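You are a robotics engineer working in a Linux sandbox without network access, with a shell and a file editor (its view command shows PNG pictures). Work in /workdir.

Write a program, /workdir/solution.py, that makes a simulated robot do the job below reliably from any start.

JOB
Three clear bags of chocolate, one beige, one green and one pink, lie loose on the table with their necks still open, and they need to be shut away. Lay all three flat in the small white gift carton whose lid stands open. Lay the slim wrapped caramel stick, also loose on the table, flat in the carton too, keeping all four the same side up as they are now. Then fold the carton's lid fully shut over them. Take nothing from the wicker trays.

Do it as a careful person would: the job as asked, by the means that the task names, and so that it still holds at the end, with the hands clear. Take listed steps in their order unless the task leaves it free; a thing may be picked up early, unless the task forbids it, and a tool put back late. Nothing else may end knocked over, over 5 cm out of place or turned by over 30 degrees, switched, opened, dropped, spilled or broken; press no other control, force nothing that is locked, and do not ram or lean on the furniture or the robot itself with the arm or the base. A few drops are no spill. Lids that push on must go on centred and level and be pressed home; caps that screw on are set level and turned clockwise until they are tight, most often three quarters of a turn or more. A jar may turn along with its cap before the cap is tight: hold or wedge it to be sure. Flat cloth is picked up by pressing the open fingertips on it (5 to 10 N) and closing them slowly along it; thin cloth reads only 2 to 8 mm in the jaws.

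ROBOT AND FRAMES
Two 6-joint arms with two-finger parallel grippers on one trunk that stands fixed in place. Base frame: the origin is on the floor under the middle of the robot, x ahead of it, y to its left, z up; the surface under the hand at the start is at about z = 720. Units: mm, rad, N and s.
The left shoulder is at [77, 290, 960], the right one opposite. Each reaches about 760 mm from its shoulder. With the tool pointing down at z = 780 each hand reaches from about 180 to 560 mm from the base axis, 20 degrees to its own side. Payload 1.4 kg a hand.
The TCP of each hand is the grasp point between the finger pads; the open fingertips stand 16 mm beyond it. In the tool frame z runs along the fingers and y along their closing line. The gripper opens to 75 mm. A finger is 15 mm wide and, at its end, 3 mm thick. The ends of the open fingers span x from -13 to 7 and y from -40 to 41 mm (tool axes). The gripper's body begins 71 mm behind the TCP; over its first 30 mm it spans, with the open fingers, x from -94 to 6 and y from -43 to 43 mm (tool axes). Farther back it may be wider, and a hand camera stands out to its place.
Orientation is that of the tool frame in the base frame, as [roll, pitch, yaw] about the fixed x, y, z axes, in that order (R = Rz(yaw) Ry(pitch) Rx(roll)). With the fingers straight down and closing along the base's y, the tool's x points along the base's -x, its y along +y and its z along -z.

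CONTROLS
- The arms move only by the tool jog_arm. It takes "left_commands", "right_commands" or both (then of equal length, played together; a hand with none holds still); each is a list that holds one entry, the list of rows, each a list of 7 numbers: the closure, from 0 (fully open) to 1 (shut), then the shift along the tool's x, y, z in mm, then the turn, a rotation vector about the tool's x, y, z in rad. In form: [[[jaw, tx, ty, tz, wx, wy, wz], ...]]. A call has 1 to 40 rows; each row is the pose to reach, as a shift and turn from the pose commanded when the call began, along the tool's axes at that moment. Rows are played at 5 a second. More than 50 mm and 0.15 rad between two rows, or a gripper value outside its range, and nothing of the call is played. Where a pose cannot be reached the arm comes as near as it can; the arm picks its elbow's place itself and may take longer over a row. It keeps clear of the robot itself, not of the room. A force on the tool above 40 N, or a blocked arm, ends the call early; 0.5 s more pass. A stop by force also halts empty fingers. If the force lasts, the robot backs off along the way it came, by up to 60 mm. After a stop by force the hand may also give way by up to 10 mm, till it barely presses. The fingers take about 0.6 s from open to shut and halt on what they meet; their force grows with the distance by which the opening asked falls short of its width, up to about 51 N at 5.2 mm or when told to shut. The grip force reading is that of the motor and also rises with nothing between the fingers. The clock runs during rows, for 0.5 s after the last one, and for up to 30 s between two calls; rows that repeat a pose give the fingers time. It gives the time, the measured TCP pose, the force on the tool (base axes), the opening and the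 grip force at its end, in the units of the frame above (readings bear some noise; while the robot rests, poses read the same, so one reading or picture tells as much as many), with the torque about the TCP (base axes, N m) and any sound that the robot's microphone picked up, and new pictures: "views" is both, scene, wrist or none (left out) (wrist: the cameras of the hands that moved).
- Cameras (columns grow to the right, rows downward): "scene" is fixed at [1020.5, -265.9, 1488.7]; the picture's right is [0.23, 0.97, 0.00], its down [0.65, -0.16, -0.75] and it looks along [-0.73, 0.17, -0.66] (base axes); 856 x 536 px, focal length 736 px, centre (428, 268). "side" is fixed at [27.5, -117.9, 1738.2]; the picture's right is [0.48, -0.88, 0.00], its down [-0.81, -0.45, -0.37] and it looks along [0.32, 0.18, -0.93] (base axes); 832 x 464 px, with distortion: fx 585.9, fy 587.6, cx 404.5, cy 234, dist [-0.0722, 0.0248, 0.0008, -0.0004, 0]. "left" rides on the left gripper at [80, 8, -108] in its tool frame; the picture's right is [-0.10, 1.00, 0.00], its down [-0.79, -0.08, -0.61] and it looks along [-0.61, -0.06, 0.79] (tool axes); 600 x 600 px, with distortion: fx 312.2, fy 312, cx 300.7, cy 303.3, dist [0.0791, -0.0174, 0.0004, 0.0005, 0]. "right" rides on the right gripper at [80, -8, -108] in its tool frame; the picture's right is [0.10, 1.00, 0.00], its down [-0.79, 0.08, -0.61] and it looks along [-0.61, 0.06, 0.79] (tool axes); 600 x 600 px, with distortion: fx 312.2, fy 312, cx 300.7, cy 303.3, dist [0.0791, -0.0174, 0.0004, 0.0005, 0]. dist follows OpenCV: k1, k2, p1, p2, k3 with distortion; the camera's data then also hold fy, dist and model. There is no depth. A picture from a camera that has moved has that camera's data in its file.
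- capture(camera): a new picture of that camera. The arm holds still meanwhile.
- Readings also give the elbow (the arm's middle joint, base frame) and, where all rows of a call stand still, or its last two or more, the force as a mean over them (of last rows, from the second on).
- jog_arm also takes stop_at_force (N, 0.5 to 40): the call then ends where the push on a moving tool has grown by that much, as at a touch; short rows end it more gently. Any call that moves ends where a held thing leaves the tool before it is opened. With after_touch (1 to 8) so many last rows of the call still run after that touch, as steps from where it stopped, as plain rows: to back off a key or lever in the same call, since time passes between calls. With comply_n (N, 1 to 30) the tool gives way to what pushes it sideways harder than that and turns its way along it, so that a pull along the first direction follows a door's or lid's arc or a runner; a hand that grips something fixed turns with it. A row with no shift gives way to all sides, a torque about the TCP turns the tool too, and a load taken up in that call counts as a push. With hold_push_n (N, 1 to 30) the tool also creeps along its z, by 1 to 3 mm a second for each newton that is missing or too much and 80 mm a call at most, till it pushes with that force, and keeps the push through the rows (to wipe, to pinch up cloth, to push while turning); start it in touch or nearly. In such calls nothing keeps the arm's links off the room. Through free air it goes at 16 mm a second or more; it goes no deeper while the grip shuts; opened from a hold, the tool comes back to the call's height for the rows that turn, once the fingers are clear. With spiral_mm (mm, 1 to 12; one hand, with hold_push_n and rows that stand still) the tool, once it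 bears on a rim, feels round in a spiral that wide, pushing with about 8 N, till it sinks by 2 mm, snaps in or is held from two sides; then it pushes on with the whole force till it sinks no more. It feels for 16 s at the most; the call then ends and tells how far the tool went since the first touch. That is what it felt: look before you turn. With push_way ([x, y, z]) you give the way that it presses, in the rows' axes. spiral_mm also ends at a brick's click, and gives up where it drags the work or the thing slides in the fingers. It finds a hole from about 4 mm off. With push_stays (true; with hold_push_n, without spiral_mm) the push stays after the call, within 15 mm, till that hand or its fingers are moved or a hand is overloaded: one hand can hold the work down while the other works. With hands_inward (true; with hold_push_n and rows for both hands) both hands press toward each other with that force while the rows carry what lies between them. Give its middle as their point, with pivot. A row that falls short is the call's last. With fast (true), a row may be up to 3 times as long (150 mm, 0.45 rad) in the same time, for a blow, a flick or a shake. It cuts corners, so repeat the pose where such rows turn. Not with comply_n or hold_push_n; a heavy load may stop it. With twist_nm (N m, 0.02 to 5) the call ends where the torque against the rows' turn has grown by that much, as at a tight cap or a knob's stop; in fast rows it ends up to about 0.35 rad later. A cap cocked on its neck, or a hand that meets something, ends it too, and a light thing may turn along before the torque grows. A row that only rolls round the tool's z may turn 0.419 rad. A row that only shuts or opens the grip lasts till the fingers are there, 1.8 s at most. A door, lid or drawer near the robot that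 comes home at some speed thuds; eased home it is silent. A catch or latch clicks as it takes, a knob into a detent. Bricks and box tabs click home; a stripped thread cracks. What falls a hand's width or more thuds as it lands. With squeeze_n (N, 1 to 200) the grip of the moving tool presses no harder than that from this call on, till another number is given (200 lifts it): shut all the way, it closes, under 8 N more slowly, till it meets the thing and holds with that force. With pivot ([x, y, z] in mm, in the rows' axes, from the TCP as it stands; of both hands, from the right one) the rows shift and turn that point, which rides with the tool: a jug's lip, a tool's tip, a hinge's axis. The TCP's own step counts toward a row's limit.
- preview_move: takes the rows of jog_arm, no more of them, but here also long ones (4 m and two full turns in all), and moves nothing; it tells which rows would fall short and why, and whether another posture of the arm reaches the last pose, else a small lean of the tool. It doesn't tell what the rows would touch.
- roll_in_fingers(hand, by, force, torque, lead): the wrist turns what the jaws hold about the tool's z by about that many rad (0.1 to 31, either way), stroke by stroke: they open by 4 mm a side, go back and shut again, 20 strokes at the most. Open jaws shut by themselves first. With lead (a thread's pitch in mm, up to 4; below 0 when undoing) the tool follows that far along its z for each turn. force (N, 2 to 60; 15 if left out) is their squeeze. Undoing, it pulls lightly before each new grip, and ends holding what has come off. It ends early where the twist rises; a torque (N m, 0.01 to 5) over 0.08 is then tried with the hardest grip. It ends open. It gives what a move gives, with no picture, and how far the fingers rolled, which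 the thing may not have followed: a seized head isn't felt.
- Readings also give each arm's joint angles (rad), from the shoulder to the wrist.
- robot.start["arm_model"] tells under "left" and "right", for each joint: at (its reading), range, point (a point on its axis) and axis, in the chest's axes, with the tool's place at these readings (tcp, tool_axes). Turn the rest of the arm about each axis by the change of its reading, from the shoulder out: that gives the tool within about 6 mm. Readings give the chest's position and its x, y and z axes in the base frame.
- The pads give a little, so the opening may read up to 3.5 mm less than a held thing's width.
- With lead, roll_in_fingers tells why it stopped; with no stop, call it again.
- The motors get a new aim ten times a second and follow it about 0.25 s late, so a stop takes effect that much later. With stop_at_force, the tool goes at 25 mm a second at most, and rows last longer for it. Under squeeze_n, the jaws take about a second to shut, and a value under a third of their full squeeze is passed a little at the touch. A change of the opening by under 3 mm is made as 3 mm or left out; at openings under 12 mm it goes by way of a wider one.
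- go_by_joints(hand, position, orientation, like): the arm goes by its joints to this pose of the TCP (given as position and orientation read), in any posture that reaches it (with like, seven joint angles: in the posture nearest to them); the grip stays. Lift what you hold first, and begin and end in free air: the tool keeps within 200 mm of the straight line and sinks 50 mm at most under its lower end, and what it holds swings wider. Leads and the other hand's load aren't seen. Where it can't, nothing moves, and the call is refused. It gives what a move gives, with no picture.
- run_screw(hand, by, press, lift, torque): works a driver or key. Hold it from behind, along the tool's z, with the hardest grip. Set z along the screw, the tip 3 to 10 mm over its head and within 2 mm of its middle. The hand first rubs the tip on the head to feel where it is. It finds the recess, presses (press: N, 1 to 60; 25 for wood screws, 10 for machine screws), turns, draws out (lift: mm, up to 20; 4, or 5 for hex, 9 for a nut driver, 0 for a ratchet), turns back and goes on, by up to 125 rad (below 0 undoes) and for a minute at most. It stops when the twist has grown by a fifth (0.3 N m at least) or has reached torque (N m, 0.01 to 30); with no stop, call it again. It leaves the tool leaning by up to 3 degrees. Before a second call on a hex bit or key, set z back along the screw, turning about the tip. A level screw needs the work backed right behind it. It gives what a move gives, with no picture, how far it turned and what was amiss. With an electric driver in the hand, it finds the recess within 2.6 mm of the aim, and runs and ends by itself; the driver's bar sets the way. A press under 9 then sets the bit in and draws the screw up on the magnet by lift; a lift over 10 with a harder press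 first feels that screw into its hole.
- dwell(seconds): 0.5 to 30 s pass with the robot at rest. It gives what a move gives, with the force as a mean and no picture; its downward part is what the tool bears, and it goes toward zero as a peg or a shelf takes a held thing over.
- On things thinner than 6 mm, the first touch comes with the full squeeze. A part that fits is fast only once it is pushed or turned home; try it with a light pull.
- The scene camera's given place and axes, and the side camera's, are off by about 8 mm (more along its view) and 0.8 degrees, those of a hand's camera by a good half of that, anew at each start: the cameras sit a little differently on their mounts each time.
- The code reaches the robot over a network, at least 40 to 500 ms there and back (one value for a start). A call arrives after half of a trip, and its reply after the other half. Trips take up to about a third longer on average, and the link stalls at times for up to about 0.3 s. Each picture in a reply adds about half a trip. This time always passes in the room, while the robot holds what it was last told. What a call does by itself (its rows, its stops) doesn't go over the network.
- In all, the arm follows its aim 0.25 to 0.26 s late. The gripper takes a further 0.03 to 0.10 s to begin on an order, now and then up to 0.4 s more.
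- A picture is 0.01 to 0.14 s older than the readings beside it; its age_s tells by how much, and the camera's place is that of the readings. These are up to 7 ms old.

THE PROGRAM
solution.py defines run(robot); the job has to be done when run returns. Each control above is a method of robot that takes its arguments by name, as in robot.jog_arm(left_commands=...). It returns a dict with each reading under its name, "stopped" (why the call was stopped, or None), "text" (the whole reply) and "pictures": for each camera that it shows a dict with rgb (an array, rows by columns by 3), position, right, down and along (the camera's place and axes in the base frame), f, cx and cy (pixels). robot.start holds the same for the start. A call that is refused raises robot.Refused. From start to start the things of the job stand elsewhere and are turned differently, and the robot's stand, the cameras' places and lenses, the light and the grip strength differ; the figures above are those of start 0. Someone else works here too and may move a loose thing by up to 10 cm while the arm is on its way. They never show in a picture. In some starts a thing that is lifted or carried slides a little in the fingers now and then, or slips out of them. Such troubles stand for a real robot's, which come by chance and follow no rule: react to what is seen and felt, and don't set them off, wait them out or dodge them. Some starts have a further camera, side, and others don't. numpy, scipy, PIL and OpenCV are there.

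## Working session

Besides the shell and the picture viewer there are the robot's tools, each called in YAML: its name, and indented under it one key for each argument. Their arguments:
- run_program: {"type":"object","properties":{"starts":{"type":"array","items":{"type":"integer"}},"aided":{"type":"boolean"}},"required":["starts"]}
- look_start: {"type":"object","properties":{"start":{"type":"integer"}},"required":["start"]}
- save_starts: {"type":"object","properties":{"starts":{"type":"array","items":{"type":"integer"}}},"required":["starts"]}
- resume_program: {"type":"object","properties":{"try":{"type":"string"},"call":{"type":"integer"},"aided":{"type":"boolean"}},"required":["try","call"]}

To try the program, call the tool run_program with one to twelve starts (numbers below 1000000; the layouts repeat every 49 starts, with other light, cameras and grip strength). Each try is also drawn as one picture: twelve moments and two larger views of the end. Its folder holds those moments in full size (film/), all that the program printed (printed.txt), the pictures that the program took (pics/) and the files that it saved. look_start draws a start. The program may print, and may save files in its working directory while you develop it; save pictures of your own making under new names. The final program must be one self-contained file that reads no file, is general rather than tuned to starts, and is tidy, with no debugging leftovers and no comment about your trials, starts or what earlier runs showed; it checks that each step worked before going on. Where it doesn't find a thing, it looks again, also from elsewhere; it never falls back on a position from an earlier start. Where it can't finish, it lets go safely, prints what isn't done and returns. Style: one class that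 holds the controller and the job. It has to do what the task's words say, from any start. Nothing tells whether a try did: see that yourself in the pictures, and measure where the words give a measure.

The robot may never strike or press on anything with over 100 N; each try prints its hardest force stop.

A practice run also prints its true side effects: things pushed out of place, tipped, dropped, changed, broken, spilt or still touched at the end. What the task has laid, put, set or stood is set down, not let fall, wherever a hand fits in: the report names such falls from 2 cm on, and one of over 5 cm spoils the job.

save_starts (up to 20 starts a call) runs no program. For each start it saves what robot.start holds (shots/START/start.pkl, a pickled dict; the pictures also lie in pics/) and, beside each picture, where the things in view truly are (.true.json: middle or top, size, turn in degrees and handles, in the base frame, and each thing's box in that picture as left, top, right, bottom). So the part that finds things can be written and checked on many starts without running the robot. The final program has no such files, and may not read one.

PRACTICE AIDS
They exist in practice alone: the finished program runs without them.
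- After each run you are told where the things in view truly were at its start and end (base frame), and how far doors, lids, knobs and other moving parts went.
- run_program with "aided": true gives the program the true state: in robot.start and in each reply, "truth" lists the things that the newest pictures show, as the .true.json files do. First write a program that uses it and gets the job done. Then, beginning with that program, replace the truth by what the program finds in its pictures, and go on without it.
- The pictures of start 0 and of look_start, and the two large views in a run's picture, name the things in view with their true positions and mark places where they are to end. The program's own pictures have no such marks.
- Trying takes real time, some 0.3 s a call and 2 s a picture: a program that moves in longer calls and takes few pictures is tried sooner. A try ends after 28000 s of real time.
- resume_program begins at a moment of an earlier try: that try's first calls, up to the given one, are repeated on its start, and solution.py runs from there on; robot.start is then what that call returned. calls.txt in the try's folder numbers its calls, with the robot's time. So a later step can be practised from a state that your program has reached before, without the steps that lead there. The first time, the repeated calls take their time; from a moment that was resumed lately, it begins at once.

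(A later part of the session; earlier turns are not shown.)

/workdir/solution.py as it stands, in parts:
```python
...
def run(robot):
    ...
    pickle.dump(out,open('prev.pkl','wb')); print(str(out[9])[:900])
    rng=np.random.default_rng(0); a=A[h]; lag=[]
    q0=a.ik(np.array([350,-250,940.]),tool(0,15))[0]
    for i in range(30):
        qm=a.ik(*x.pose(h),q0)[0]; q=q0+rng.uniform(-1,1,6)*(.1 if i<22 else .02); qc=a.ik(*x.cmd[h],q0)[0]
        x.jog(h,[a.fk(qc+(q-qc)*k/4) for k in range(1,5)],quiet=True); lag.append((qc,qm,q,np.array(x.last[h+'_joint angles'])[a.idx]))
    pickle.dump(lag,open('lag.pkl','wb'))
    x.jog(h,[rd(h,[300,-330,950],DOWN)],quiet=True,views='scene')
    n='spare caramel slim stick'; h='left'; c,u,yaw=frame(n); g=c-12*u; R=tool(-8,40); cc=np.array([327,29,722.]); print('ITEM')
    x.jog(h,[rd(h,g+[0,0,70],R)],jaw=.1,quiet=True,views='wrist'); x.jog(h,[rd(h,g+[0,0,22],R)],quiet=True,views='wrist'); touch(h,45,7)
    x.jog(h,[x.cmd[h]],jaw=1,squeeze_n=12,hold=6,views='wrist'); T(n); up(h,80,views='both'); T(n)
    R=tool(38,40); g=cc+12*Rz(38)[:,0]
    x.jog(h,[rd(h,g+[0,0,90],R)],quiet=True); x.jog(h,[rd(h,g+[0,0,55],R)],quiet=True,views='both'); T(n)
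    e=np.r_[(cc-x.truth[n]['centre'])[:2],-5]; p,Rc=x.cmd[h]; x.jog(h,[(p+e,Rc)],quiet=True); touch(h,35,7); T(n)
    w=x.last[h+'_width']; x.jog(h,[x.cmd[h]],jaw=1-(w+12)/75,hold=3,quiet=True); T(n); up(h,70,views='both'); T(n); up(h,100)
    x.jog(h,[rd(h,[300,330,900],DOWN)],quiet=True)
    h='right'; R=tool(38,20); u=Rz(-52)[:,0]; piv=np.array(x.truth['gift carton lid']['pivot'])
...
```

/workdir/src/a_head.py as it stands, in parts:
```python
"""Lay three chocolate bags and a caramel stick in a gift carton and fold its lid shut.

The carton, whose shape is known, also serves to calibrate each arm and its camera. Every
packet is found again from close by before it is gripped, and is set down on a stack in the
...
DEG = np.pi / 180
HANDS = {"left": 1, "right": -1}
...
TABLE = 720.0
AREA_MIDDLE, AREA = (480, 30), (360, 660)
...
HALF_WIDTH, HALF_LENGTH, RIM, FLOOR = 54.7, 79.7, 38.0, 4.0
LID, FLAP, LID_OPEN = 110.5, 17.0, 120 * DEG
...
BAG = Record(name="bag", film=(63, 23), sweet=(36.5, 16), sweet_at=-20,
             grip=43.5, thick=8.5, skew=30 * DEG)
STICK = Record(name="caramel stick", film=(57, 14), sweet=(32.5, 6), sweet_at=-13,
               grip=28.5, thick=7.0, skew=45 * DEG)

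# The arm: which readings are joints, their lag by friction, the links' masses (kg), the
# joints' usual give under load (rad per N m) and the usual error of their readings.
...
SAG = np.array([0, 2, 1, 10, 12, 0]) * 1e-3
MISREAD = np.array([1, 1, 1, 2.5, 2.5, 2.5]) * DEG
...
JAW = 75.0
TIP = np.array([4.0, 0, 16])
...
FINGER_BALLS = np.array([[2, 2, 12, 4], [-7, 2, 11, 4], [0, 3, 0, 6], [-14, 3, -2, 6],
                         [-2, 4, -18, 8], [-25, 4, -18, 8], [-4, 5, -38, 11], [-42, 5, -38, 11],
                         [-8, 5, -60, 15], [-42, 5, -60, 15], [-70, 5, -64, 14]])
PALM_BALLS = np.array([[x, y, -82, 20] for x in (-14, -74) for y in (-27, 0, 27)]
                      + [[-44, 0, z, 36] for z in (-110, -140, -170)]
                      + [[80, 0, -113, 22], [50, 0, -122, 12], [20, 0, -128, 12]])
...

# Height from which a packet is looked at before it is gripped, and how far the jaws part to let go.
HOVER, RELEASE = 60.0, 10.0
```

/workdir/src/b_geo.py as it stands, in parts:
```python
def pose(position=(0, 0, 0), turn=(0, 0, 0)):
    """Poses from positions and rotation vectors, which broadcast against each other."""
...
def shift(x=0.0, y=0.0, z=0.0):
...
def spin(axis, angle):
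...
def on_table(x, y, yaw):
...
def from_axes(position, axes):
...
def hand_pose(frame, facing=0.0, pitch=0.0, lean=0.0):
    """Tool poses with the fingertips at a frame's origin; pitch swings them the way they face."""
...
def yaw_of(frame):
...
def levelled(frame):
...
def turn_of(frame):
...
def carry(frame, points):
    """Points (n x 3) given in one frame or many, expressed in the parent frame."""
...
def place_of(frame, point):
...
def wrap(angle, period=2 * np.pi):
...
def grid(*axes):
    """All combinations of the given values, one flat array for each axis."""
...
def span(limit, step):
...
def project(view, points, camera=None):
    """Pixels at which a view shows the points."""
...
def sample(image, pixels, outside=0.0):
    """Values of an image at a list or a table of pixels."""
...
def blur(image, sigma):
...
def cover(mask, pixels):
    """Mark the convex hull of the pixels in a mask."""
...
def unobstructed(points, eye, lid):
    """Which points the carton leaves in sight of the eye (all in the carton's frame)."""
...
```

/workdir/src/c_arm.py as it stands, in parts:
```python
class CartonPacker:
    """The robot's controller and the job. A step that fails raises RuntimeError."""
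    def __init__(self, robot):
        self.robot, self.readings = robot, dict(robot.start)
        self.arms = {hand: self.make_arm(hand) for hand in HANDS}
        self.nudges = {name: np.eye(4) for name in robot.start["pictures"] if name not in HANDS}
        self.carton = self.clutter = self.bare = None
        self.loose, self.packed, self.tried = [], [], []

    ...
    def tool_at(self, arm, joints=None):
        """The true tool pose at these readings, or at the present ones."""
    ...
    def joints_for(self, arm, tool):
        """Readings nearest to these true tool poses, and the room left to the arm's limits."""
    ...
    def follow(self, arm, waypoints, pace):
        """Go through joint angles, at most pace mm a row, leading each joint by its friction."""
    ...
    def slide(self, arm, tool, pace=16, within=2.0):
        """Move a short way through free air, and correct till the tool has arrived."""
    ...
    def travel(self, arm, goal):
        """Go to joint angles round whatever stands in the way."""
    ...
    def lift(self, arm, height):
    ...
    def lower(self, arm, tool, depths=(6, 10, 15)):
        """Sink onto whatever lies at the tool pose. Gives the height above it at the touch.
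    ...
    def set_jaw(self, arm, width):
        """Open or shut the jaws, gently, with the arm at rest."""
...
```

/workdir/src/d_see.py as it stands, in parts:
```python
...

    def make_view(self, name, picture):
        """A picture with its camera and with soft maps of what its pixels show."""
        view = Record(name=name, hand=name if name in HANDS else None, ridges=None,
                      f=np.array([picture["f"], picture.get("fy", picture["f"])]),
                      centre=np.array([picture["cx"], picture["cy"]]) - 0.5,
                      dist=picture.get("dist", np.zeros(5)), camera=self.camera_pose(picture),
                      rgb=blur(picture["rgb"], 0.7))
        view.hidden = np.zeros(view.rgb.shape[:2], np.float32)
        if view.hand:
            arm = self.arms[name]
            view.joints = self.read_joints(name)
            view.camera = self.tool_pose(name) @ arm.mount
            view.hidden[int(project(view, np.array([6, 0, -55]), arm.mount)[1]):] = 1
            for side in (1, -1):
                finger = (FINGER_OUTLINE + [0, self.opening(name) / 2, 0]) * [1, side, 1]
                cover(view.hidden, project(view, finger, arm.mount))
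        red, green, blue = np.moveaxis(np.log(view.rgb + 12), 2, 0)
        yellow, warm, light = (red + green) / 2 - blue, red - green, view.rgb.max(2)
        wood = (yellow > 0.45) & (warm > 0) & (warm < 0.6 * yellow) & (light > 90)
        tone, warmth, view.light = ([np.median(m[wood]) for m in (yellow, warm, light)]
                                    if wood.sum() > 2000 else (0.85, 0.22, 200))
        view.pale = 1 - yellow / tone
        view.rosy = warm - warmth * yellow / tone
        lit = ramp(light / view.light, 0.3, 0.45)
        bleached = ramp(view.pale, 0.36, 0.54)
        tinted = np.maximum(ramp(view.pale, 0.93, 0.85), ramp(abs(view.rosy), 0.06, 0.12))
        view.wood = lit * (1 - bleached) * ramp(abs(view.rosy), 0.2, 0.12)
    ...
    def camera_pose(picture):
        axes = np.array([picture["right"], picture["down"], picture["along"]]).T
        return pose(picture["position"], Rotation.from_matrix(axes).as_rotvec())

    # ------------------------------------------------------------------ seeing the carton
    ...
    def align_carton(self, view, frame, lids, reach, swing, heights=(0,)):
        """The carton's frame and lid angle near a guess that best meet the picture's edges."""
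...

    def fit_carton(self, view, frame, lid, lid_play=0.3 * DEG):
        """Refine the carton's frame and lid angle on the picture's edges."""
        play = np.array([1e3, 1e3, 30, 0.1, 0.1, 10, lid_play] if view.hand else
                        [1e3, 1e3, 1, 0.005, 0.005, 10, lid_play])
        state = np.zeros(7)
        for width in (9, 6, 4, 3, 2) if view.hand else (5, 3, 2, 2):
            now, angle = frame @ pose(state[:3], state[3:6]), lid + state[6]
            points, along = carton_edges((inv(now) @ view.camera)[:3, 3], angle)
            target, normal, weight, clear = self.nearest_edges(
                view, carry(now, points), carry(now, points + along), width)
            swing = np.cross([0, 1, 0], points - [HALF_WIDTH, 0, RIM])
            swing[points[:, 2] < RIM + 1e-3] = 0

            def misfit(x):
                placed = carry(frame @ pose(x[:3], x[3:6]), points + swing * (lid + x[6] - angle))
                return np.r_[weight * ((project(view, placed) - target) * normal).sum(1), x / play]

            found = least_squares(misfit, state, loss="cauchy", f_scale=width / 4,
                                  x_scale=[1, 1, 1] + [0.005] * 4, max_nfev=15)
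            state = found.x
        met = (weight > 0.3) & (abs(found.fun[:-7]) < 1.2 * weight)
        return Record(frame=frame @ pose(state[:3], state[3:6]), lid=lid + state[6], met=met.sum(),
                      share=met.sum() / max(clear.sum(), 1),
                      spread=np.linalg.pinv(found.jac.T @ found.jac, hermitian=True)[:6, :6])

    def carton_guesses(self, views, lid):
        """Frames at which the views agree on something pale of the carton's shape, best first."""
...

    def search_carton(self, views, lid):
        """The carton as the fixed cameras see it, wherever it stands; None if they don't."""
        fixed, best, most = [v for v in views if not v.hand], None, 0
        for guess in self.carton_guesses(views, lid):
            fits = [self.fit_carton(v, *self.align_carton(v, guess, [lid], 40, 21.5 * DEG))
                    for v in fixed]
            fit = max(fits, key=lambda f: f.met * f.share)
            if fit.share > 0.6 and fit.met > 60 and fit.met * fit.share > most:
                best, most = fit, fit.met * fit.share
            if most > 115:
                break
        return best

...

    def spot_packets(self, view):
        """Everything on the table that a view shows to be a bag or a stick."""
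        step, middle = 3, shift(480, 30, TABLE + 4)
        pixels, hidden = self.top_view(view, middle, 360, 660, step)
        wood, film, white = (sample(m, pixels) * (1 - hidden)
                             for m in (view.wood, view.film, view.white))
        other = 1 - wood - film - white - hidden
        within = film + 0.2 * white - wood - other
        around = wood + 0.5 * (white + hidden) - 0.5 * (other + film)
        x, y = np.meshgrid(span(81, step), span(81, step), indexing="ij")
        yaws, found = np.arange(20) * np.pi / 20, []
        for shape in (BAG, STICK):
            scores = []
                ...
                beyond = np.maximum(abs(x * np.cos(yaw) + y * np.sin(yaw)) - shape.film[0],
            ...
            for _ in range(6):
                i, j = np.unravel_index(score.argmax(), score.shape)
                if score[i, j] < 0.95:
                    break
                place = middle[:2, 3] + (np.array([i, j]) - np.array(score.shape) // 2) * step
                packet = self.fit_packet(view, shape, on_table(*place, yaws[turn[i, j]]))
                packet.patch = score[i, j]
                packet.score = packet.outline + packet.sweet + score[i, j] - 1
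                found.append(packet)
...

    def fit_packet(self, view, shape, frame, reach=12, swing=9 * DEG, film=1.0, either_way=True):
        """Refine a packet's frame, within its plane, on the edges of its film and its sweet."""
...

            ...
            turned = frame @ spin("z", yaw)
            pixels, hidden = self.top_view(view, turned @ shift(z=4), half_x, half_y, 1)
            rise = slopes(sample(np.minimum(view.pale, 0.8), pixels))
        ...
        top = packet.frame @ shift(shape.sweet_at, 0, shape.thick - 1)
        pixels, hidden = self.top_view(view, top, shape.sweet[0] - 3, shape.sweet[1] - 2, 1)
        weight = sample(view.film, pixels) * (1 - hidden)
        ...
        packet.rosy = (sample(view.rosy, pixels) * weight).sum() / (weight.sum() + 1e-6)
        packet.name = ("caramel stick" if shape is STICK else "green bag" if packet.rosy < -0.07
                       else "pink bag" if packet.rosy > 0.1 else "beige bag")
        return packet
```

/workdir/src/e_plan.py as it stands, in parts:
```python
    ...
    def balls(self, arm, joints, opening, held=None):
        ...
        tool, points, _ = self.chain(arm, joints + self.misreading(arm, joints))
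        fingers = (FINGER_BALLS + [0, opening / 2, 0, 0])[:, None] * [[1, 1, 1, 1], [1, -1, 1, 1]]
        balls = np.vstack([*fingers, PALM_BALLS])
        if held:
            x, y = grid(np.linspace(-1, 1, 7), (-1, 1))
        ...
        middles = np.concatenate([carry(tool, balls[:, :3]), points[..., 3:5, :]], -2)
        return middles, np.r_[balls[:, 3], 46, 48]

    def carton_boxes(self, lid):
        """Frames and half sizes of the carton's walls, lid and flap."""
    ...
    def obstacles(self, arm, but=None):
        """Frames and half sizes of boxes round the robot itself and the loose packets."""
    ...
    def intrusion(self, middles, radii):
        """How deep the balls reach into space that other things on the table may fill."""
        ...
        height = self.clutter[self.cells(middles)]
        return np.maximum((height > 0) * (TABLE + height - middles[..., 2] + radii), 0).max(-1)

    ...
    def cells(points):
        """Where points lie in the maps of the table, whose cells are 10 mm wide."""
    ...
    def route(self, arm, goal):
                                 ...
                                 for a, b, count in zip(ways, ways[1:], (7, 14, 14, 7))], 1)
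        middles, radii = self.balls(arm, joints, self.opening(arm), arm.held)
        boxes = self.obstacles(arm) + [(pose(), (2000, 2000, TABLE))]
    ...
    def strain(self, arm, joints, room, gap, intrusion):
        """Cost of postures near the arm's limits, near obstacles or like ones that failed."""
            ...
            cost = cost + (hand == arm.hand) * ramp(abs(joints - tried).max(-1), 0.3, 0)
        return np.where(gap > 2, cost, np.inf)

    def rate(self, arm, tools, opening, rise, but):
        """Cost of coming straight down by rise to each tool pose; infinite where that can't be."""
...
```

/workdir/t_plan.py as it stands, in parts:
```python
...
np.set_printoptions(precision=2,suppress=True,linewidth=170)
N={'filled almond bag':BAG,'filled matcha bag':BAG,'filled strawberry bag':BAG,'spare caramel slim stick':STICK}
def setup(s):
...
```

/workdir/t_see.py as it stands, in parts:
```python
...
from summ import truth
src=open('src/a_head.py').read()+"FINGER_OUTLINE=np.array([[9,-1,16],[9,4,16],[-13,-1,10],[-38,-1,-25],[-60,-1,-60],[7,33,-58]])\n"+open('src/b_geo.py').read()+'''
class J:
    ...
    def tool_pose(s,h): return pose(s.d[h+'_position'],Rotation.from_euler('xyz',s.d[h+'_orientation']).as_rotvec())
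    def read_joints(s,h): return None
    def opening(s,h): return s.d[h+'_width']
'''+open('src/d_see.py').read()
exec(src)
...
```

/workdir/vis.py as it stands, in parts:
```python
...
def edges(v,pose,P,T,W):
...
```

```bash
cd /workdir && python3 - <<'E'
import re
s=open('src/d_see.py').read()
s=s.replace('''    def make_view(self, name, picture):
        """A picture with its camera and with soft maps of what its pixels show."""
        view = Record(name=name, hand=name if name in HANDS else None, ridges=None,''','''    def look(self, name):
        """A new picture, with its camera and with soft maps of what its pixels show."""
        picture = self.robot.capture(camera=name)["pictures"][name]
        view = Record(name=name, hand=name in HANDS, ridges=None,''')
s=s.replace('''dist=picture.get("dist", np.zeros(5)), camera=self.camera_pose(picture),
                      rgb=blur(picture["rgb"], 0.7))''','''dist=picture.get("dist", np.zeros(5)), rgb=blur(picture["rgb"], 0.7))''')
s=s.replace('''            view.joints = self.read_joints(name)
            view.camera = self.tool_pose(name) @ arm.mount
''','''            view.joints, view.camera = self.joints(arm), self.tool_at(arm) @ arm.mount
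''')
s=s.replace("self.opening(name)","self.opening(arm)")
s=s.replace('''project(view, finger, arm.mount))
''','''project(view, finger, arm.mount))
        else:
            view.camera = self.nudges[name] @ self.camera_pose(picture)
''')
s=s.replace('''        axes = np.array([picture["right"], picture["down"], picture["along"]]).T
        return pose(picture["position"], Rotation.from_matrix(axes).as_rotvec())
''','''        return from_axes(picture["position"], [picture[axis] for axis in ("right", "down", "along")])
''')
s=s.replace('''    def fit_carton(self, view, frame, lid, lid_play=0.3 * DEG):
        """Refine the carton's frame and lid angle on the picture's edges."""
        play = np.array([1e3, 1e3, 30, 0.1, 0.1, 10, lid_play] if view.hand else
                        [1e3, 1e3, 1, 0.005, 0.005, 10, lid_play])
        state = np.zeros(7)
''','''    def fit_carton(self, view, frame, lid, doubt=1):
        """Refine the carton's frame and lid angle; doubt scales how far it may leave the table."""
        play = np.array([1e3, 1e3, doubt, 0.004 * doubt, 0.004 * doubt, 10, DEG])
        state = np.zeros(7)
''')
a=s.index('    def search_carton'); b=s.index('    def spot_packets')
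s=s[:a]+'''    def search_carton(self, views):
        """The carton as the views show it, wherever it stands; None if they don't."""
        lid, fits = self.carton.lid if self.carton else LID_OPEN, []
        for guess in self.carton_guesses(views, lid):
            fits += [self.fit_carton(v, *self.align_carton(v, guess, [lid], 40, 21.5 * DEG)) for v in views]
            if any(fit.met > 100 and fit.share > 0.88 for fit in fits):
                break
        return self.best_fit(fits, 0.6)

    @staticmethod
    def best_fit(fits, share):
        """The best of the fits that meet at least this share of the edges in sight, or None."""
        return max((fit for fit in fits if fit.share > share and fit.met > 25),
                   key=lambda fit: fit.met * fit.share ** 2, default=None)

    def track_carton(self, views):
        """Bring the carton's place up to date; if it was moved, search with every camera."""
        frame, lid = self.carton.frame, self.carton.lid
        fit = self.best_fit([self.fit_carton(v, *self.align_carton(v, frame, [lid], 12, 3.5 * DEG))
                             for v in views], 0.7)
        fit = fit or self.search_carton([self.look(name) for name in (*self.nudges, *HANDS)])
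        if not fit:
            raise RuntimeError("the carton is not to be seen")
        self.carton = Record(frame=levelled(fit.frame), lid=fit.lid)

    # ------------------------------------------------------------------ seeing the packets

    def top_view(self, view, frame, half_x, half_y, step=1):
        """Pixels of a grid on a frame's plane (rows along x), and which of them are out of sight."""
        x, y = np.meshgrid(span(half_x, step), span(half_y, step), indexing="ij")
        points = carry(frame, np.dstack([x, y, 0 * x]))
        pixels, into = project(view, points), inv(self.carton.frame)
        free = unobstructed(carry(into, points[1::3, 1::3]), (into @ view.camera)[:3, 3], self.carton.lid)
        behind = cv2.dilate(cv2.resize(np.float32(~free), x.shape[::-1]), np.ones((5, 5)))
        return pixels, np.maximum(sample(view.hidden, pixels, 1.0), behind)

    def in_carton(self, frame):
        return (abs((inv(self.carton.frame) @ frame)[:2, 3]) < [HALF_WIDTH, HALF_LENGTH]).all()

'''+s[b:]
s=s.replace('''        step, middle = 3, shift(480, 30, TABLE + 4)
        pixels, hidden = self.top_view(view, middle, 360, 660, step)
''','''        step = 3
        pixels, hidden = self.top_view(view, shift(*AREA_MIDDLE, TABLE + 4), *AREA, step)
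''')
s=s.replace('''                if score[i, j] < 0.95:''','''                if score[i, j] < 1.15:''')
s=s.replace("place = middle[:2, 3] +","place = AREA_MIDDLE +").replace("                packet.patch = score[i, j]\n","")
s=s.replace("half_x, half_y, 1)","half_x, half_y)").replace("shape.sweet[1] - 2, 1)","shape.sweet[1] - 2)")
s=s.replace('''        packet.name = ("caramel stick" if shape is STICK else "green bag" if packet.rosy < -0.07
                       else "pink bag" if packet.rosy > 0.1 else "beige bag")
''','')
s+='''
    def note_packets(self, views):
        """Replace the list of loose packets by what the views show, the clearest first."""
        self.loose = []
        for packet in sorted((p for v in views for p in self.spot_packets(v)), key=lambda p: -p.score):
            offsets = [abs((inv(other.frame) @ packet.frame)[:2, 3]) for other in self.loose]
            if (packet.score > 1.25 and not self.in_carton(packet.frame)
                    and not any((offset < [85, 34]).all() for offset in offsets)):
                self.loose.append(packet)

    def map_clutter(self, views):
        """Map the height up to which no view has seen bare table through each spot."""
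        x, y = np.meshgrid(*(middle + span(half, 10) for middle, half in zip(AREA_MIDDLE, AREA)), indexing="ij")
        points, layers = np.dstack([x, y, TABLE + 0 * x]), []
        woods = [cv2.erode(blur(view.wood * (1 - view.hidden), 1.5), np.ones((3, 3))) for view in views]
        for height in range(0, 260, 20):
            layers.append(np.all([sample(wood, project(view, points + [0, 0, height])) < 0.8
                                  for view, wood in zip(views, woods)], 0))
        table = np.zeros(x.shape, np.uint8)
        cover(table, np.argwhere(~layers[0])[:, ::-1])
        known = [(p.frame, (*p.shape.film, 1)) for p in self.loose]
        known.append((self.carton.frame @ shift(30), (HALF_WIDTH + 30, HALF_LENGTH, 1)))
        height = 20.0 * np.cumprod(layers, 0).sum(0) * (self.gap(points[..., None, :], 20, known) > 0)
        self.clutter = np.where(table, cv2.dilate(height * table, np.ones((3, 3))), 1)
'''
open('src/d_see.py','w').write(s)

s=open('src/e_plan.py').read()
s=s.replace('''        fingers = (FINGER_BALLS + [0, opening / 2, 0, 0])[:, None] * [[1, 1, 1, 1], [1, -1, 1, 1]]
        balls = np.vstack([*fingers, PALM_BALLS])
''','''        fingers = np.vstack(FINGER_BALLS[:, None] * [[1, 1, 1, 1], [1, -1, 1, 1]])
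        balls = np.vstack([fingers, PALM_BALLS])
''').replace('''        return middles, np.r_[balls[:, 3], 46, 48]
''','''        spread = np.multiply.outer(opening / 2, np.sign(fingers[:, 1:2]))
        middles[..., :len(fingers), :] += spread * tool[..., None, :3, 1]
        return middles, np.r_[balls[:, 3], 46, 48]
''').replace("(height > 0) *","(height > 25) *")
s=s[:s.index('    def rate(')]+'''    def rate(self, arm, tools, opening, rise, but=None):
        """Cost of coming straight down by rise to each tool pose; infinite where that can't be."""
        joints, room = self.joints_for(arm, tools)
        cost, near = np.full(room.shape, np.inf), room > 0.03
        if near.any():
            way, room = self.joints_for(arm, shift(z=np.linspace(0, rise, 4)) @ tools[near][:, None])
            middles, radii = self.balls(arm, way, np.broadcast_to(opening, near.shape)[near][:, None])
            gap = self.gap(middles, radii, self.obstacles(arm, but) + self.carton_boxes(self.carton.lid))
            gap = np.minimum(gap, (middles[..., 2] - radii - TABLE + 4)[..., TIP_BALLS:].min(-1)).min(1)
            cost[near] = self.strain(arm, joints[near], room.min(1), gap, self.intrusion(middles[:, 0], radii))
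        return cost

    def viewpoints(self, arm, target):
        """Roomy postures in which the hand's camera sees the target over the fingers, best first."""
        facing, pitch, lean, far = grid(span(np.pi, 15 * DEG), np.arange(-45, 16, 15) * DEG,
                                        span(26 * DEG, 25 * DEG), (290, 360, 440, 530))
        sight = carry(arm.mount, np.outer(far, [0, -np.sin(22 * DEG), np.cos(22 * DEG)]))
        joints, room = self.joints_for(arm, hand_pose(pose(target), facing, pitch, lean) @ pose(TIP - sight))
        middles, radii = self.balls(arm, joints, JAW)
        good = ((room > 0.15) & ((middles[..., 2] - radii).min(1) > TABLE + 130)
                & (norm((middles - arm.points[0])[..., :2], axis=-1).max(1) < 450)
                & (self.gap(middles, radii, self.obstacles(arm)) > 25))
        if self.carton:
            good &= self.gap(middles, radii, self.carton_boxes(self.carton.lid)) > 70
        if not good.any():
            raise RuntimeError(f"the {arm.hand} hand has nowhere to look from")
        return joints[good][np.argsort((far / 200 + abs(lean) + pitch - room)[good])]

    def berths(self, shape):
        """Frames in which a packet may come down on the stack in the carton, and their costs."""
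        side, swing, roll, nod = grid((-1, 1), np.arange(-2, 3) * 8 * DEG,
                                      np.arange(-2, 3) * 6 * DEG, np.arange(-1, 2) * 4 * DEG)
        height = self.stack_height() + abs(roll) * shape.film[1] + abs(nod) * shape.film[0] / 2
        frames = (self.carton.frame @ spin("z", side * np.pi / 2 + swing) @ shift(3, 0, height)
                  @ spin("x", roll) @ spin("y", nod))
        return frames, (abs(swing) / 12 + abs(roll) / 6 + abs(nod) / 3) / DEG

    def stack_height(self):
        return FLOOR + sum(packet.shape.thick for packet in self.packed)

    def free_spots(self, packet):
        """Frames on bare table where a packet can wait for a better grip."""
        spots = on_table(*grid(np.arange(280, 600, 60), np.arange(-240, 370, 60), np.arange(8) * np.pi / 4))
        bare = cv2.dilate(self.clutter, cv2.getStructuringElement(cv2.MORPH_ELLIPSE, (13, 13))) == 0
        boxes = self.obstacles(self.arms["left"], packet) + self.carton_boxes(self.carton.lid)
        return spots[bare[self.cells(spots[:, :3, 3])] & (self.gap(spots[:, None, :3, 3], 80, boxes) > 0)]

    def plan_grip(self, packet):
        """The hand and grip that best bring a packet into the carton, or else to a spot between."""
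        shape, arms = packet.shape, list(self.arms.values())
        along, facing, pitch = (a[:, None] for a in grid((-45, -28, -12, 5, 20), (0, np.pi),
                                                         np.arange(-37.5, 46, 7.5) * DEG))
        skew, lean, spare = grid(np.linspace(-1, 1, 7) * shape.skew, np.arange(-1, 2) * 4 * DEG, (26, 12))
        opening = np.minimum(shape.grip / np.cos(skew) + 20 * np.tan(abs(skew)) + spare, JAW)
        holds, grips = hand_pose(shift(along), facing, pitch), hand_pose(shift(along), facing + skew, pitch, lean)
        awkward = ((pitch - 8 * DEG) / (35 * DEG)) ** 2 + ((along + 12) / 28) ** 2
        berths, price = self.berths(shape)
        take = np.array([self.rate(arm, packet.frame @ grips, opening, 60, packet) for arm in arms])
        take += awkward + 1.5 * abs(skew / shape.skew) ** 1.5 + abs(lean) / (4 * DEG) + (spare < 20)
        put = np.array([self.rate(arm, berths @ holds, shape.grip + RELEASE, 50, packet) for arm in arms])
        onward, spots = (put + price).min(2, keepdims=True), [None]
        if (take + onward).min() > 3.5:
            spots += list(self.free_spots(packet))
            rests = [np.array([self.rate(arm, spot @ holds, JAW, 60, packet) for arm in arms])
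                     for spot in spots[1:]]
            onward = np.dstack([onward] + [3 + rest + (rest + awkward + onward).min() for rest in rests])
        cost = take.min(2) + onward.min(2)
        if not np.isfinite(cost.min()):
            raise RuntimeError(f"no grip brings the {shape.name} to the carton")
        i, j = np.unravel_index(cost.argmin(), cost.shape)
        return Record(cost=cost.min(), arm=arms[i], hold=holds[j, 0], spot=spots[onward[i, j].argmin()],
                      grip=grips[j, take[i, j].argmin()], opening=opening[take[i, j].argmin()])

    def plan_fold(self):
        """The hand, and the tool poses in which its shut fingers lead the lid's edge down."""
        offset, facing, pitch, lean = grid((-45, 0, 45), np.arange(24) * 15 * DEG,
                                           np.arange(-20, 41, 12) * DEG, np.arange(-2, 3) * 15 * DEG)
        hands, lid = hand_pose(np.eye(4), facing, pitch, lean), self.carton.lid
        angles = np.linspace(lid, min(lid, 6 * DEG), int(lid / (10 * DEG)) + 2)
        slant = np.arctan2(-hands[:, 2, 2], hands[:, 0, 2])[:, None]
        edge = shift(HALF_WIDTH - LID * np.cos(angles), offset[:, None], RIM + 3 + LID * np.sin(angles))
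        lap = np.minimum(angles, slant)
        arcs = edge @ shift(18 * np.cos(lap), 0, -18 * np.sin(lap)) @ hands[:, None]
        start = shift(32 * np.sin(lid), 0, 20 * max(np.cos(lid), 0)) @ arcs[:, :1]
        tools, costs = self.carton.frame @ np.concatenate([start, arcs], 1), []
        for arm in self.arms.values():
            joints, room = self.joints_for(arm, tools[:, 1:])
            cost = np.where(room.min(1) > 0.03, self.rate(arm, tools[:, 0], 0.0, 30), np.inf)
            near = np.isfinite(cost)
            middles, radii = self.balls(arm, joints[near], 0.0)
            gaps = [self.gap(middles[:, i, TIP_BALLS:], radii[TIP_BALLS:],
                             self.obstacles(arm) + self.carton_boxes(angle)) for i, angle in enumerate(angles)]
            cost[near] += self.strain(arm, joints[near, 0], room[near].min(1), np.min(gaps, 0),
                                      self.intrusion(middles, radii).max(1))
            costs.append(cost + abs(offset) / 60 + 2 * (1 + hands[:, 2, 2]) + np.maximum(hands[:, 0, 0], 0)
                         + 2 * np.maximum(hands[:, 0, 2], 0))
        if not np.isfinite(np.min(costs)):
            raise RuntimeError("no hand reaches round the lid")
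        i, j = np.unravel_index(np.argmin(costs), np.shape(costs))
        return list(self.arms.values())[i], tools[j]
'''
s=s.replace("return np.where(gap > 2, cost, np.inf)","return np.where((gap > 2) & (room > 0.02), cost, np.inf)")
open('src/e_plan.py','w').write(s)
s=open('src/a_head.py').read()
s=s.replace('''# Height from which a packet is looked at before it is gripped, and how far the jaws part to let go.
HOVER, RELEASE = 60.0, 10.0''','''# How far the jaws part to let go.
RELEASE = 10.0''').replace("PALM_BALLS =","TIP_BALLS = 12\nPALM_BALLS =")
open('src/a_head.py','w').write(s)
E
cat > src/f_job.py <<'E'

    # ------------------------------------------------------------------ getting ready

    def park(self, arm):
        """Draw an arm back, high and to its own side, with its camera on the table."""
        side = HANDS[arm.hand]
        self.travel(arm, self.joints_for(arm, hand_pose(shift(275, 320 * side, 960), -0.5 * side, -0.25))[0])
        self.set_jaw(arm, JAW)

    def prepare(self):
        """Find the carton, calibrate the arms and cameras on it and map the table."""
        for arm in self.arms.values():
            self.park(arm)
        self.carton = self.search_carton([self.look(name) for name in self.nudges])
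        if not self.carton:
            raise RuntimeError("the carton is not to be seen")
        views = [view for arm in self.arms.values() for view in self.calibrate(arm)]
        for name in self.nudges:
            view = self.look(name)
            fit = self.fit_carton(view, *self.align_carton(view, self.carton.frame, [self.carton.lid], 60, 3.5 * DEG))
            if self.best_fit([fit], 0.7):
                nudge = self.carton.frame @ inv(levelled(fit.frame))
                self.nudges[name], view.camera = nudge @ self.nudges[name], nudge @ view.camera
                views.append(view)
        self.map_clutter(views + self.survey())

    def calibrate(self, arm):
        """Look at the carton from unlike postures till they agree on the arm's errors."""
        choices = self.viewpoints(arm, place_of(self.carton.frame, [20, 0, 45]))
        novelty, views = np.full(len(choices), np.inf), []
        for _ in range(10):
            goal = choices[novelty.argmax()]
            novelty = np.minimum(novelty, norm(choices - goal, axis=1))
            self.travel(arm, goal)
            view, lid = self.look(arm.hand), self.carton.lid
            fit = self.best_fit([self.fit_carton(view, *self.align_carton(
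                view, self.carton.frame @ spin("z", flip), [lid], 72, 12.5 * DEG, span(24, 12)), doubt=30)
                for flip in ((0,) if views else (0, np.pi))], 0.7)
            if fit:
                view.carton = inv(view.camera) @ fit.frame
                view.weight = np.linalg.cholesky(inv(9 * fit.spread + np.diag([0.1] * 3 + [4e-6] * 3))).T
                views.append(view)
                self.carton = Record(frame=self.fit_arm(arm, views), lid=lid)
                if len(views) >= 6 and max(view.miss for view in views) < 4:
                    self.park(arm)
                    return views
                if len(views) >= 6:
                    del views[np.argmax([view.miss for view in views])]
        raise RuntimeError(f"the {arm.hand} hand's views of the carton disagree")

    def fit_arm(self, arm, views):
        """Fit joint offsets, sag and camera mount to views of the carton. Gives the carton's frame."""
        joints, cartons, weights = (np.array([getattr(view, key) for view in views])
                                    for key in ("joints", "carton", "weight"))

        def errors(x):
            arm.offset, arm.sag = x[:6] * MISREAD, SAG * (1 + 0.4 * x[6:12])
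            arm.mount = arm.given_mount @ pose(4 * x[12:15], 0.5 * DEG * x[15:18])
            carton = levelled(self.carton.frame) @ shift(*30 * x[18:20]) @ spin("z", x[20])
            error = inv(carton) @ self.tool_at(arm, joints) @ arm.mount @ cartons
            return carton, np.c_[error[:, :3, 3], turn_of(error)]

        def misfit(x):
            return np.r_[(weights @ errors(x)[1][..., None]).ravel(), x[:20]]

        guess = np.r_[np.zeros(20), yaw_of(inv(self.carton.frame) @ views[-1].camera @ cartons[-1])]
        carton, error = errors(least_squares(misfit, guess, loss="soft_l1", f_scale=2, max_nfev=60).x)
        for view, miss in zip(views, norm(error[:, :3], axis=1)):
            view.camera, view.miss = self.tool_at(arm, view.joints) @ arm.mount, miss
        return carton

    def survey(self):
        """With both arms out of the way, see where the carton and the loose packets are now."""
        for arm in self.arms.values():
            self.park(arm)
        views = [self.look(name) for name in (*self.nudges, *HANDS)]
        self.track_carton(views)
        self.note_packets(views)
        return views

    # ------------------------------------------------------------------ packing

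    def find(self, shape):
        """Loose packets of this shape, looked for from more places till one shows."""
        views = self.survey()
        for x, y in ((330, 0), (330, -200), (330, 200), (560, 250), (560, -150), (560, 50), (330, 400)):
            for arm in self.arms.values():
                if y * HANDS[arm.hand] > -100 and not any(p.shape is shape for p in self.loose):
                    self.travel(arm, self.viewpoints(arm, (x, y, TABLE))[0])
                    views.append(self.look(arm.hand))
                    self.note_packets(views)
                    self.park(arm)
        found = [packet for packet in self.loose if packet.shape is shape]
        if not found:
            raise RuntimeError(f"no loose {shape.name} is to be seen")
        return found

    def refind(self, arm, packet, reach):
        """Look at a packet from close by and bring its frame up to date."""
        seen = self.fit_packet(self.look(arm.hand), packet.shape, packet.frame, reach)
        if seen.outline + seen.sweet < 0.7:
            raise RuntimeError(f"the {packet.shape.name} is not where it was seen")
        packet.frame = seen.frame

    def pick(self, packet):
        """Grip a packet by its long edges and lift it. Gives the plan that was followed."""
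        plan, arm, shape = self.plan_grip(packet), None, packet.shape
        for _ in range(2):
            if plan.arm is not arm:
                arm = plan.arm
                self.travel(arm, self.joints_for(arm, shift(z=110) @ packet.frame @ plan.grip)[0])
                self.refind(arm, packet, 24)
                plan = self.plan_grip(packet)
                if plan.arm is not arm:
                    self.park(arm)
        arm = plan.arm
        self.tried.append((arm.hand, self.joints_for(arm, packet.frame @ plan.grip)[0]))
        self.set_jaw(arm, plan.opening)
        self.travel(arm, self.joints_for(arm, shift(z=28) @ packet.frame @ plan.grip)[0])
        self.refind(arm, packet, 10)
        self.slide(arm, shift(z=15) @ packet.frame @ plan.grip, within=1.5)
        if self.lower(arm, packet.frame @ plan.grip) > 6:
            raise RuntimeError(f"a finger has come down on something beside the {shape.name}")
        self.set_jaw(arm, 0)
        arm.held = Record(shape=shape, frame=inv(plan.hold), origin=packet.frame)
        self.loose = [other for other in self.loose if other is not packet]
        self.check_grip(arm)
        self.lift(arm, 35)
        self.check_hold(arm, self.look(arm.hand), 1.0)
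        return plan

    def check_grip(self, arm):
        if not -5 < self.opening(arm) - arm.held.shape.grip < 12:
            raise RuntimeError(f"the {arm.held.shape.name} is not in the {arm.hand} hand")

    def check_hold(self, arm, view, film):
        """See how the packet lies in the fingers now."""
        self.check_grip(arm)
        tool = self.tool_at(arm)
        seen = self.fit_packet(view, arm.held.shape, tool @ arm.held.frame, 14, 15.5 * DEG, film, False)
        arm.held.frame = inv(tool) @ seen.frame

    def landing(self, arm, spot):
        """The tool pose that lays the held packet on the spot, or on the stack in the carton."""
        shape = arm.held.shape
        frames, price = self.berths(shape) if spot is None else (spot[None], 0)
        tools = frames @ inv(arm.held.frame)
        cost = price + self.rate(arm, tools, shape.grip + RELEASE, 40)
        cost += 0.2 * norm(self.joints_for(arm, tools)[0] - self.joints(arm), axis=1)
        if not np.isfinite(cost.min()):
            raise RuntimeError(f"the {shape.name} can't be set down as it is held")
        return tools[cost.argmin()]

    def lay(self, arm, spot):
        """Set the held packet down on the spot, or in the carton, and see that it lies there."""
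        shape, level = arm.held.shape, self.stack_height() if spot is None else 0
        rise = RIM + 24 - level if spot is None else 35
        self.travel(arm, self.joints_for(arm, shift(z=rise) @ self.landing(arm, spot))[0])
        if spot is None:
            view = self.look(arm.hand)
            self.track_carton([view])
            self.check_hold(arm, view, 0.0)
        tool = self.landing(arm, spot)
        self.travel(arm, self.joints_for(arm, shift(z=rise - 10) @ tool)[0])
        self.slide(arm, shift(z=rise - 14) @ tool)
        self.slide(arm, shift(z=9) @ tool, within=1.5)
        if self.lower(arm, tool) > 6:
            raise RuntimeError(f"the {shape.name} has come down on something")
        frame = shift(z=level) @ levelled(self.tool_at(arm) @ arm.held.frame)
        self.set_jaw(arm, self.opening(arm) + RELEASE)
        arm.held = None
        self.lift(arm, rise)
        self.set_jaw(arm, JAW)
        packet = self.fit_packet(self.look(arm.hand), shape, frame, 14, 15.5 * DEG, 0.0, False)
        if spot is None:
            self.packed.append(packet)

    def pack(self, shape):
        """Bring one loose packet into the carton, by way of the table if one grip won't do."""
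        for _ in range(3):
            plan = self.pick(self.find(shape)[0])
            self.lay(plan.arm, plan.spot)
            self.tried = []
            if plan.spot is None:
                return
        raise RuntimeError(f"the {shape.name} gets no nearer to the carton")

    # ------------------------------------------------------------------ the lid

    def see_lid(self, arm):
        """Look at the carton and measure how far its lid stands open."""
        for goal in self.viewpoints(arm, place_of(self.carton.frame, [0, 0, RIM]))[:30:10]:
            self.travel(arm, goal)
            view = self.look(arm.hand)
            fit = self.best_fit([self.fit_carton(view, *self.align_carton(
                view, self.carton.frame, lids * DEG, 40, 15.5 * DEG))
                for lids in (np.arange(1), np.arange(4, 40, 4), np.arange(40, 125, 6))], 0.7)
            if fit:
                self.carton = Record(frame=levelled(fit.frame), lid=max(fit.lid, 0))
                return
        raise RuntimeError("the lid is not to be seen")

    def shut_lid(self):
        """Fold the lid down with the fingertips, press it home and see that it is shut."""
        self.survey()
        arm, tools = self.plan_fold()
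        self.set_jaw(arm, 0)
        joints = self.joints_for(arm, tools)[0]
        self.travel(arm, joints[0])
        self.follow(arm, joints[1:], 8)
        self.lower(arm, shift(z=TABLE + RIM + 1 - place_of(tools[-1], TIP)[2]) @ tools[-1], (12, 20))
        self.lift(arm, 60)
        self.carton.lid = 0.0
        self.see_lid(arm)
        if self.carton.lid > 2 * DEG:
            raise RuntimeError(f"the lid stands {self.carton.lid / DEG:.0f} degrees open")

    # ------------------------------------------------------------------ the job

    def let_go(self):
        """After a failed step: put back what is held, open the hands and raise them."""
        for arm in self.arms.values():
            if arm.held and abs(self.opening(arm) - arm.held.shape.grip) < 10:
                self.lay(arm, arm.held.origin)
            arm.held = None
            if self.tool_at(arm)[2, 3] < TABLE + 80:
                self.set_jaw(arm, max(arm.jaw, self.opening(arm) + RELEASE))
                self.lift(arm, 60)

    def attempt(self, step, *arguments):
        """Do a step, anew after each setback. Tells whether it was done."""
        for _ in range(5):
            try:
                self.let_go()
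                step(*arguments)
                return True
            except (RuntimeError, self.robot.Refused) as setback:
                print(f"Setback: {setback}.")
        return False

    def run(self):
        steps = [("finding the carton", self.prepare)]
        steps += [(f"laying the {which} bag in", self.pack, BAG) for which in ("first", "second", "third")]
        steps += [("laying the caramel stick in", self.pack, STICK), ("shutting the lid", self.shut_lid)]
        while steps and self.attempt(*steps[0][1:]):
            del steps[0]
        for arm in self.arms.values():
            self.attempt(self.park, arm)
        print("Not done: " + ", ".join(step[0] for step in steps) + "." if steps else "The job is done.")


def run(robot):
    CartonPacker(robot).run()
E
cat > src/dev.py <<'E'


# ---------------------------------------------------------------- DEV ONLY
import builtins, pickle, time, traceback, os
np.set_printoptions(precision=1, suppress=True, linewidth=200)
cv2.setNumThreads(1)
_f = open('out.txt', 'a'); _S = Record(truth={}, n=0, pics=[], job=None, clock=0, t0=time.time())
def log(*a): builtins.print(f'[{_S.n}]', *a, file=_f, flush=True)
def print(*a): builtins.print(*a); log('PRINT', *a)
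_N = ['filled almond bag', 'filled matcha bag', 'filled strawberry bag', 'spare caramel slim stick']
def _upd(r):
    t = r.get('truth')
    for a in (t['things'] if isinstance(t, dict) else t) if t else (): _S.truth[a['name']] = a
def _fr(f): return f'{f[:3, 3]}/{yaw_of(f) / DEG:.1f}'
def _perr(f):
    c = [(norm(f[:2, 3] - _S.truth[n]['centre'][:2]), n) for n in _N if n in _S.truth]
    if not c: return ''
    t = _S.truth[min(c)[1]]; e = inv(shift(*t['centre']) @ shift(z=-4) @ spin('z', (t['yaw'] + 90) * DEG)) @ f
    return f"ERR {t['name'].split()[1]} {_fr(e)} sz{t['size'][2]:.0f}" + (f" tilt{t['tilt']}" if 'tilt' in t else '')
def _cerr(f):
    t = _S.truth.get('gift carton')
    return 'ERR ' + _fr(inv(on_table(*t.get('top', t.get('centre'))[:2], t['yaw'] * DEG)) @ f) if t else ''
class _R:
    def __init__(s, r): s.r = r; s.start = r.start; s.Refused = r.Refused; _upd(r.start)
    def __getattr__(s, n):
        def f(**k):
            r = getattr(s.r, n)(**k); _S.n += 1; _upd(r); _S.clock = r.get('clock', _S.clock)
            x = [l for l in r['text'].split('\n') if l and not l.startswith(('left_', 'right_', 'clock', 'chest'))]
            if n == 'jog_arm' and (x or r['stopped']): log('  TEXT', r['stopped'], x)
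            for c, p in (r.get('pictures') or {}).items():
                j = _S.job
                _S.pics.append(dict(name=c, call=_S.n, pic={**p, 'rgb': cv2.imencode('.jpg', p['rgb'][..., ::-1], [1, 94, cv2.IMWRITE_JPEG_SAMPLING_FACTOR, cv2.IMWRITE_JPEG_SAMPLING_FACTOR_444])[1]},
                                    truth={k: v for k, v in _S.truth.items() if k in _N or 'carton' in k}, why=[f.name for f in traceback.extract_stack() if f.name not in ('g', 'f', 'look', '<listcomp>')][-1],
                                    state=pickle.dumps({k: v for k, v in vars(j).items() if k not in ('robot', 'clutter', 'readings')} | {'readings': {k: v for k, v in j.readings.items() if k not in ('pictures', 'truth')}})))
            return r
        return f
def _wrap(name, fmt):
    if not hasattr(CartonPacker, name): return
    o = getattr(CartonPacker, name)
    def g(s, *a, **k):
        r = o(s, *a, **k)
        try:
            t = fmt(s, r, *a, **k)
            if t is not None: log(name, t)
        except Exception as e: log(name, 'LOGFAIL', repr(e))
        return r
    setattr(CartonPacker, name, g)
def _in(n): return any(f.name == n for f in traceback.extract_stack())
_wrap('fit_arm', lambda s, r, a, V: f"{a.hand} n{len(V)} miss{np.array([v.miss for v in V])} off{a.offset / DEG} sag{a.sag * 1e3} m{(inv(a.given_mount) @ a.mount)[:3, 3]} {_cerr(r)}" if len(V) > 5 else None)
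_wrap('fit_carton', lambda s, r, v, *a, **k: None if _in('search_carton') or (r.share > .8 and (_in('survey') or _in('calibrate'))) else f"p{len(_S.pics) - 1} {v.name} met{r.met} share{r.share:.2f} lid{r.lid / DEG:.1f} {_cerr(r.frame)}")
_wrap('search_carton', lambda s, r, *a: f"{_fr(r.frame)} met{r.met} share{r.share:.2f} {_cerr(r.frame)}" if r else 'NONE')
_wrap('track_carton', lambda s, r, *a: f"{_fr(s.carton.frame)} lid{s.carton.lid / DEG:.1f} {_cerr(s.carton.frame)}" if _in('survey') else None)
_wrap('note_packets', lambda s, r, V: f"p{len(_S.pics) - 1} " + ' | '.join(f"{p.shape.name[:3]} {p.view} {p.score:.2f} {p.frame[:2, 3].round()}" for p in s.loose))
_wrap('fit_packet', lambda s, r, v, sh, f, *a, **k: None if _in('spot_packets') else f"p{len(_S.pics) - 1} {_S.pics[-1]['why']} o{r.outline:.2f} s{r.sweet:.2f} lead{r.lead:.2f} rosy{r.rosy:.2f} moved{_fr(inv(f) @ r.frame)} {_perr(r.frame)}")
_wrap('plan_grip', lambda s, b, p: f"{b.cost:.1f} {b.arm.hand} p{np.arcsin(-b.hold[2, 0]) / DEG:.0f} s{wrap(np.arctan2(b.grip[1, 1], b.grip[0, 1]) - np.pi / 2, np.pi) / DEG:.0f} l{np.arcsin(b.grip[2, 1]) / DEG:.0f} a{place_of(b.grip, TIP)[0]:.0f} w{b.opening:.0f} {'' if b.spot is None else 'RELAY ' + _fr(b.spot)}")
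_wrap('slide', lambda s, r, a, t, *x, **k: f"miss{s.tool_at(a)[:3, 3] - t[:3, 3]}" if norm(s.tool_at(a)[:3, 3] - t[:3, 3]) > 2 else None)
_wrap('lower', lambda s, r, a, t, *x, **k: f"h{r:.1f} d{s.tool_at(a)[:2, 3] - t[:2, 3]} rot{turn_of(inv(t) @ s.tool_at(a)) / DEG} F{s.readings[a.hand + '_force']}")
_wrap('set_jaw', lambda s, r, a, w: f"w{s.opening(a)}" if w == 0 else None)
_wrap('plan_fold', lambda s, r: f"{r[0].hand} x{(inv(s.carton.frame) @ r[1][0])[:3, 0]} z{(inv(s.carton.frame) @ r[1][0])[:3, 2]} at{(inv(s.carton.frame) @ r[1][0])[:3, 3]}")
_wrap('attempt', lambda s, r, st, *a: f"{st.__name__} {r} clock{_S.clock} real{time.time() - _S.t0:.0f} cpu{time.process_time():.0f}" if st.__name__ != 'park' else None)
def run(robot):
    _S.job = CartonPacker(_R(robot))
    try: _S.job.run()
    except Exception: log(traceback.format_exc()); raise
    finally: pickle.dump(dict(pics=_S.pics, clutter=_S.job.clutter), open('log.pkl', 'wb'))
E
cat > build.sh <<'E'
#!/bin/sh
cd /workdir; cat src/a_head.py src/b_geo.py src/c_arm.py src/d_see.py src/e_plan.py src/f_job.py > prog.py
if [ "$1" = final ]; then cp prog.py solution.py; else cat prog.py src/dev.py > solution.py; fi
python3 -c "import ast;ast.parse(open('solution.py').read())"; wc -l prog.py
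E
chmod +x build.sh; ./build.sh
```

```text
1084 prog.py
```

run_program:
  starts: [0]
  aided: true

```text
start 0: the program ran to its end; ended at 496 s after 216 calls; force stops 0; side effects: none; picture: runs/008_start0/film.png
truly, at the start (base frame, mm): filled almond bag middle [447.0, -143.0, 724.0], turned -49.0 degrees; gift carton top [327.0, 29.0, 722.0], turned -52.0 degrees; filled matcha bag middle [320.0, -224.0, 724.0], turned 28.0 degrees; filled strawberry bag middle [353.0, 208.0, 724.0], turned -82.0 degrees; spare caramel slim stick middle [586.0, 219.0, 723.0], turned 42.0 degrees; gift carton lid middle [379.0, -38.0, 810.0], turned to 120.1 degrees (shut 0.0, open 150.0); cake menu card middle [352.0, -454.0, 757.0], turned -85.0 degrees; pistachio cake middle [394.0, -461.0, 761.0], turned -85.0 degrees; berry cake middle [382.0, -406.0, 760.0], turned -84.0 degrees; tart menu card middle [362.0, -552.0, 749.0], turned -85.0 degrees; pistachio cake middle [424.0, -458.0, 761.0], turned -85.0 degrees; berry cake middle [411.0, -403.0, 759.0], turned -85.0 degrees; milk tart middle [403.0, -567.0, 760.0], turned -85.0 degrees; dark cake middle [438.0, -510.0, 757.0], turned -84.0 degrees; white cake middle [454.0, -450.0, 762.0], turned -85.0 degrees; lemon cake middle [447.0, -396.0, 762.0], turned -84.0 degrees
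truly, at the end (base frame, mm): gift carton top [325.0, 32.0, 722.0], turned -52.0 degrees; gift carton lid middle [323.0, 34.0, 759.0], turned to -0.0 degrees (shut 0.0, open 150.0); berry cake middle [382.0, -406.0, 760.0], turned -84.0 degrees; cake menu card middle [352.0, -454.0, 757.0], turned -85.0 degrees; berry cake middle [411.0, -403.0, 759.0], turned -85.0 degrees; pistachio cake middle [394.0, -461.0, 761.0], turned -85.0 degrees; lemon cake middle [447.0, -396.0, 762.0], turned -84.0 degrees; pistachio cake middle [424.0, -458.0, 761.0], turned -85.0 degrees; lemon cake middle [476.0, -391.0, 762.0], turned -85.0 degrees; white cake middle [454.0, -450.0, 762.0], turned -85.0 degrees; lemon cake middle [506.0, -388.0, 764.0], turned -85.0 degrees; white cake middle [486.0, -445.0, 764.0], turned -85.0 degrees; dark cake middle [438.0, -510.0, 757.0], turned -84.0 degrees; tart menu card middle [362.0, -552.0, 749.0], turned -85.0 degrees; white cake middle [517.0, -441.0, 768.0], turned -85.0 degrees; cake wicker tray middle [433.0, -510.0, 758.0], turned -85.0 degrees
truly, parts that move: gift carton lid turns from 0 (shut) to 150 (open) degrees: 120.1 at the start, -0 to 120.6 on the way, -0 at the end
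Setback: the left hand stays 9 mm from its aim.
Setback: the lid stands 4 degrees open.
The job is done.
```

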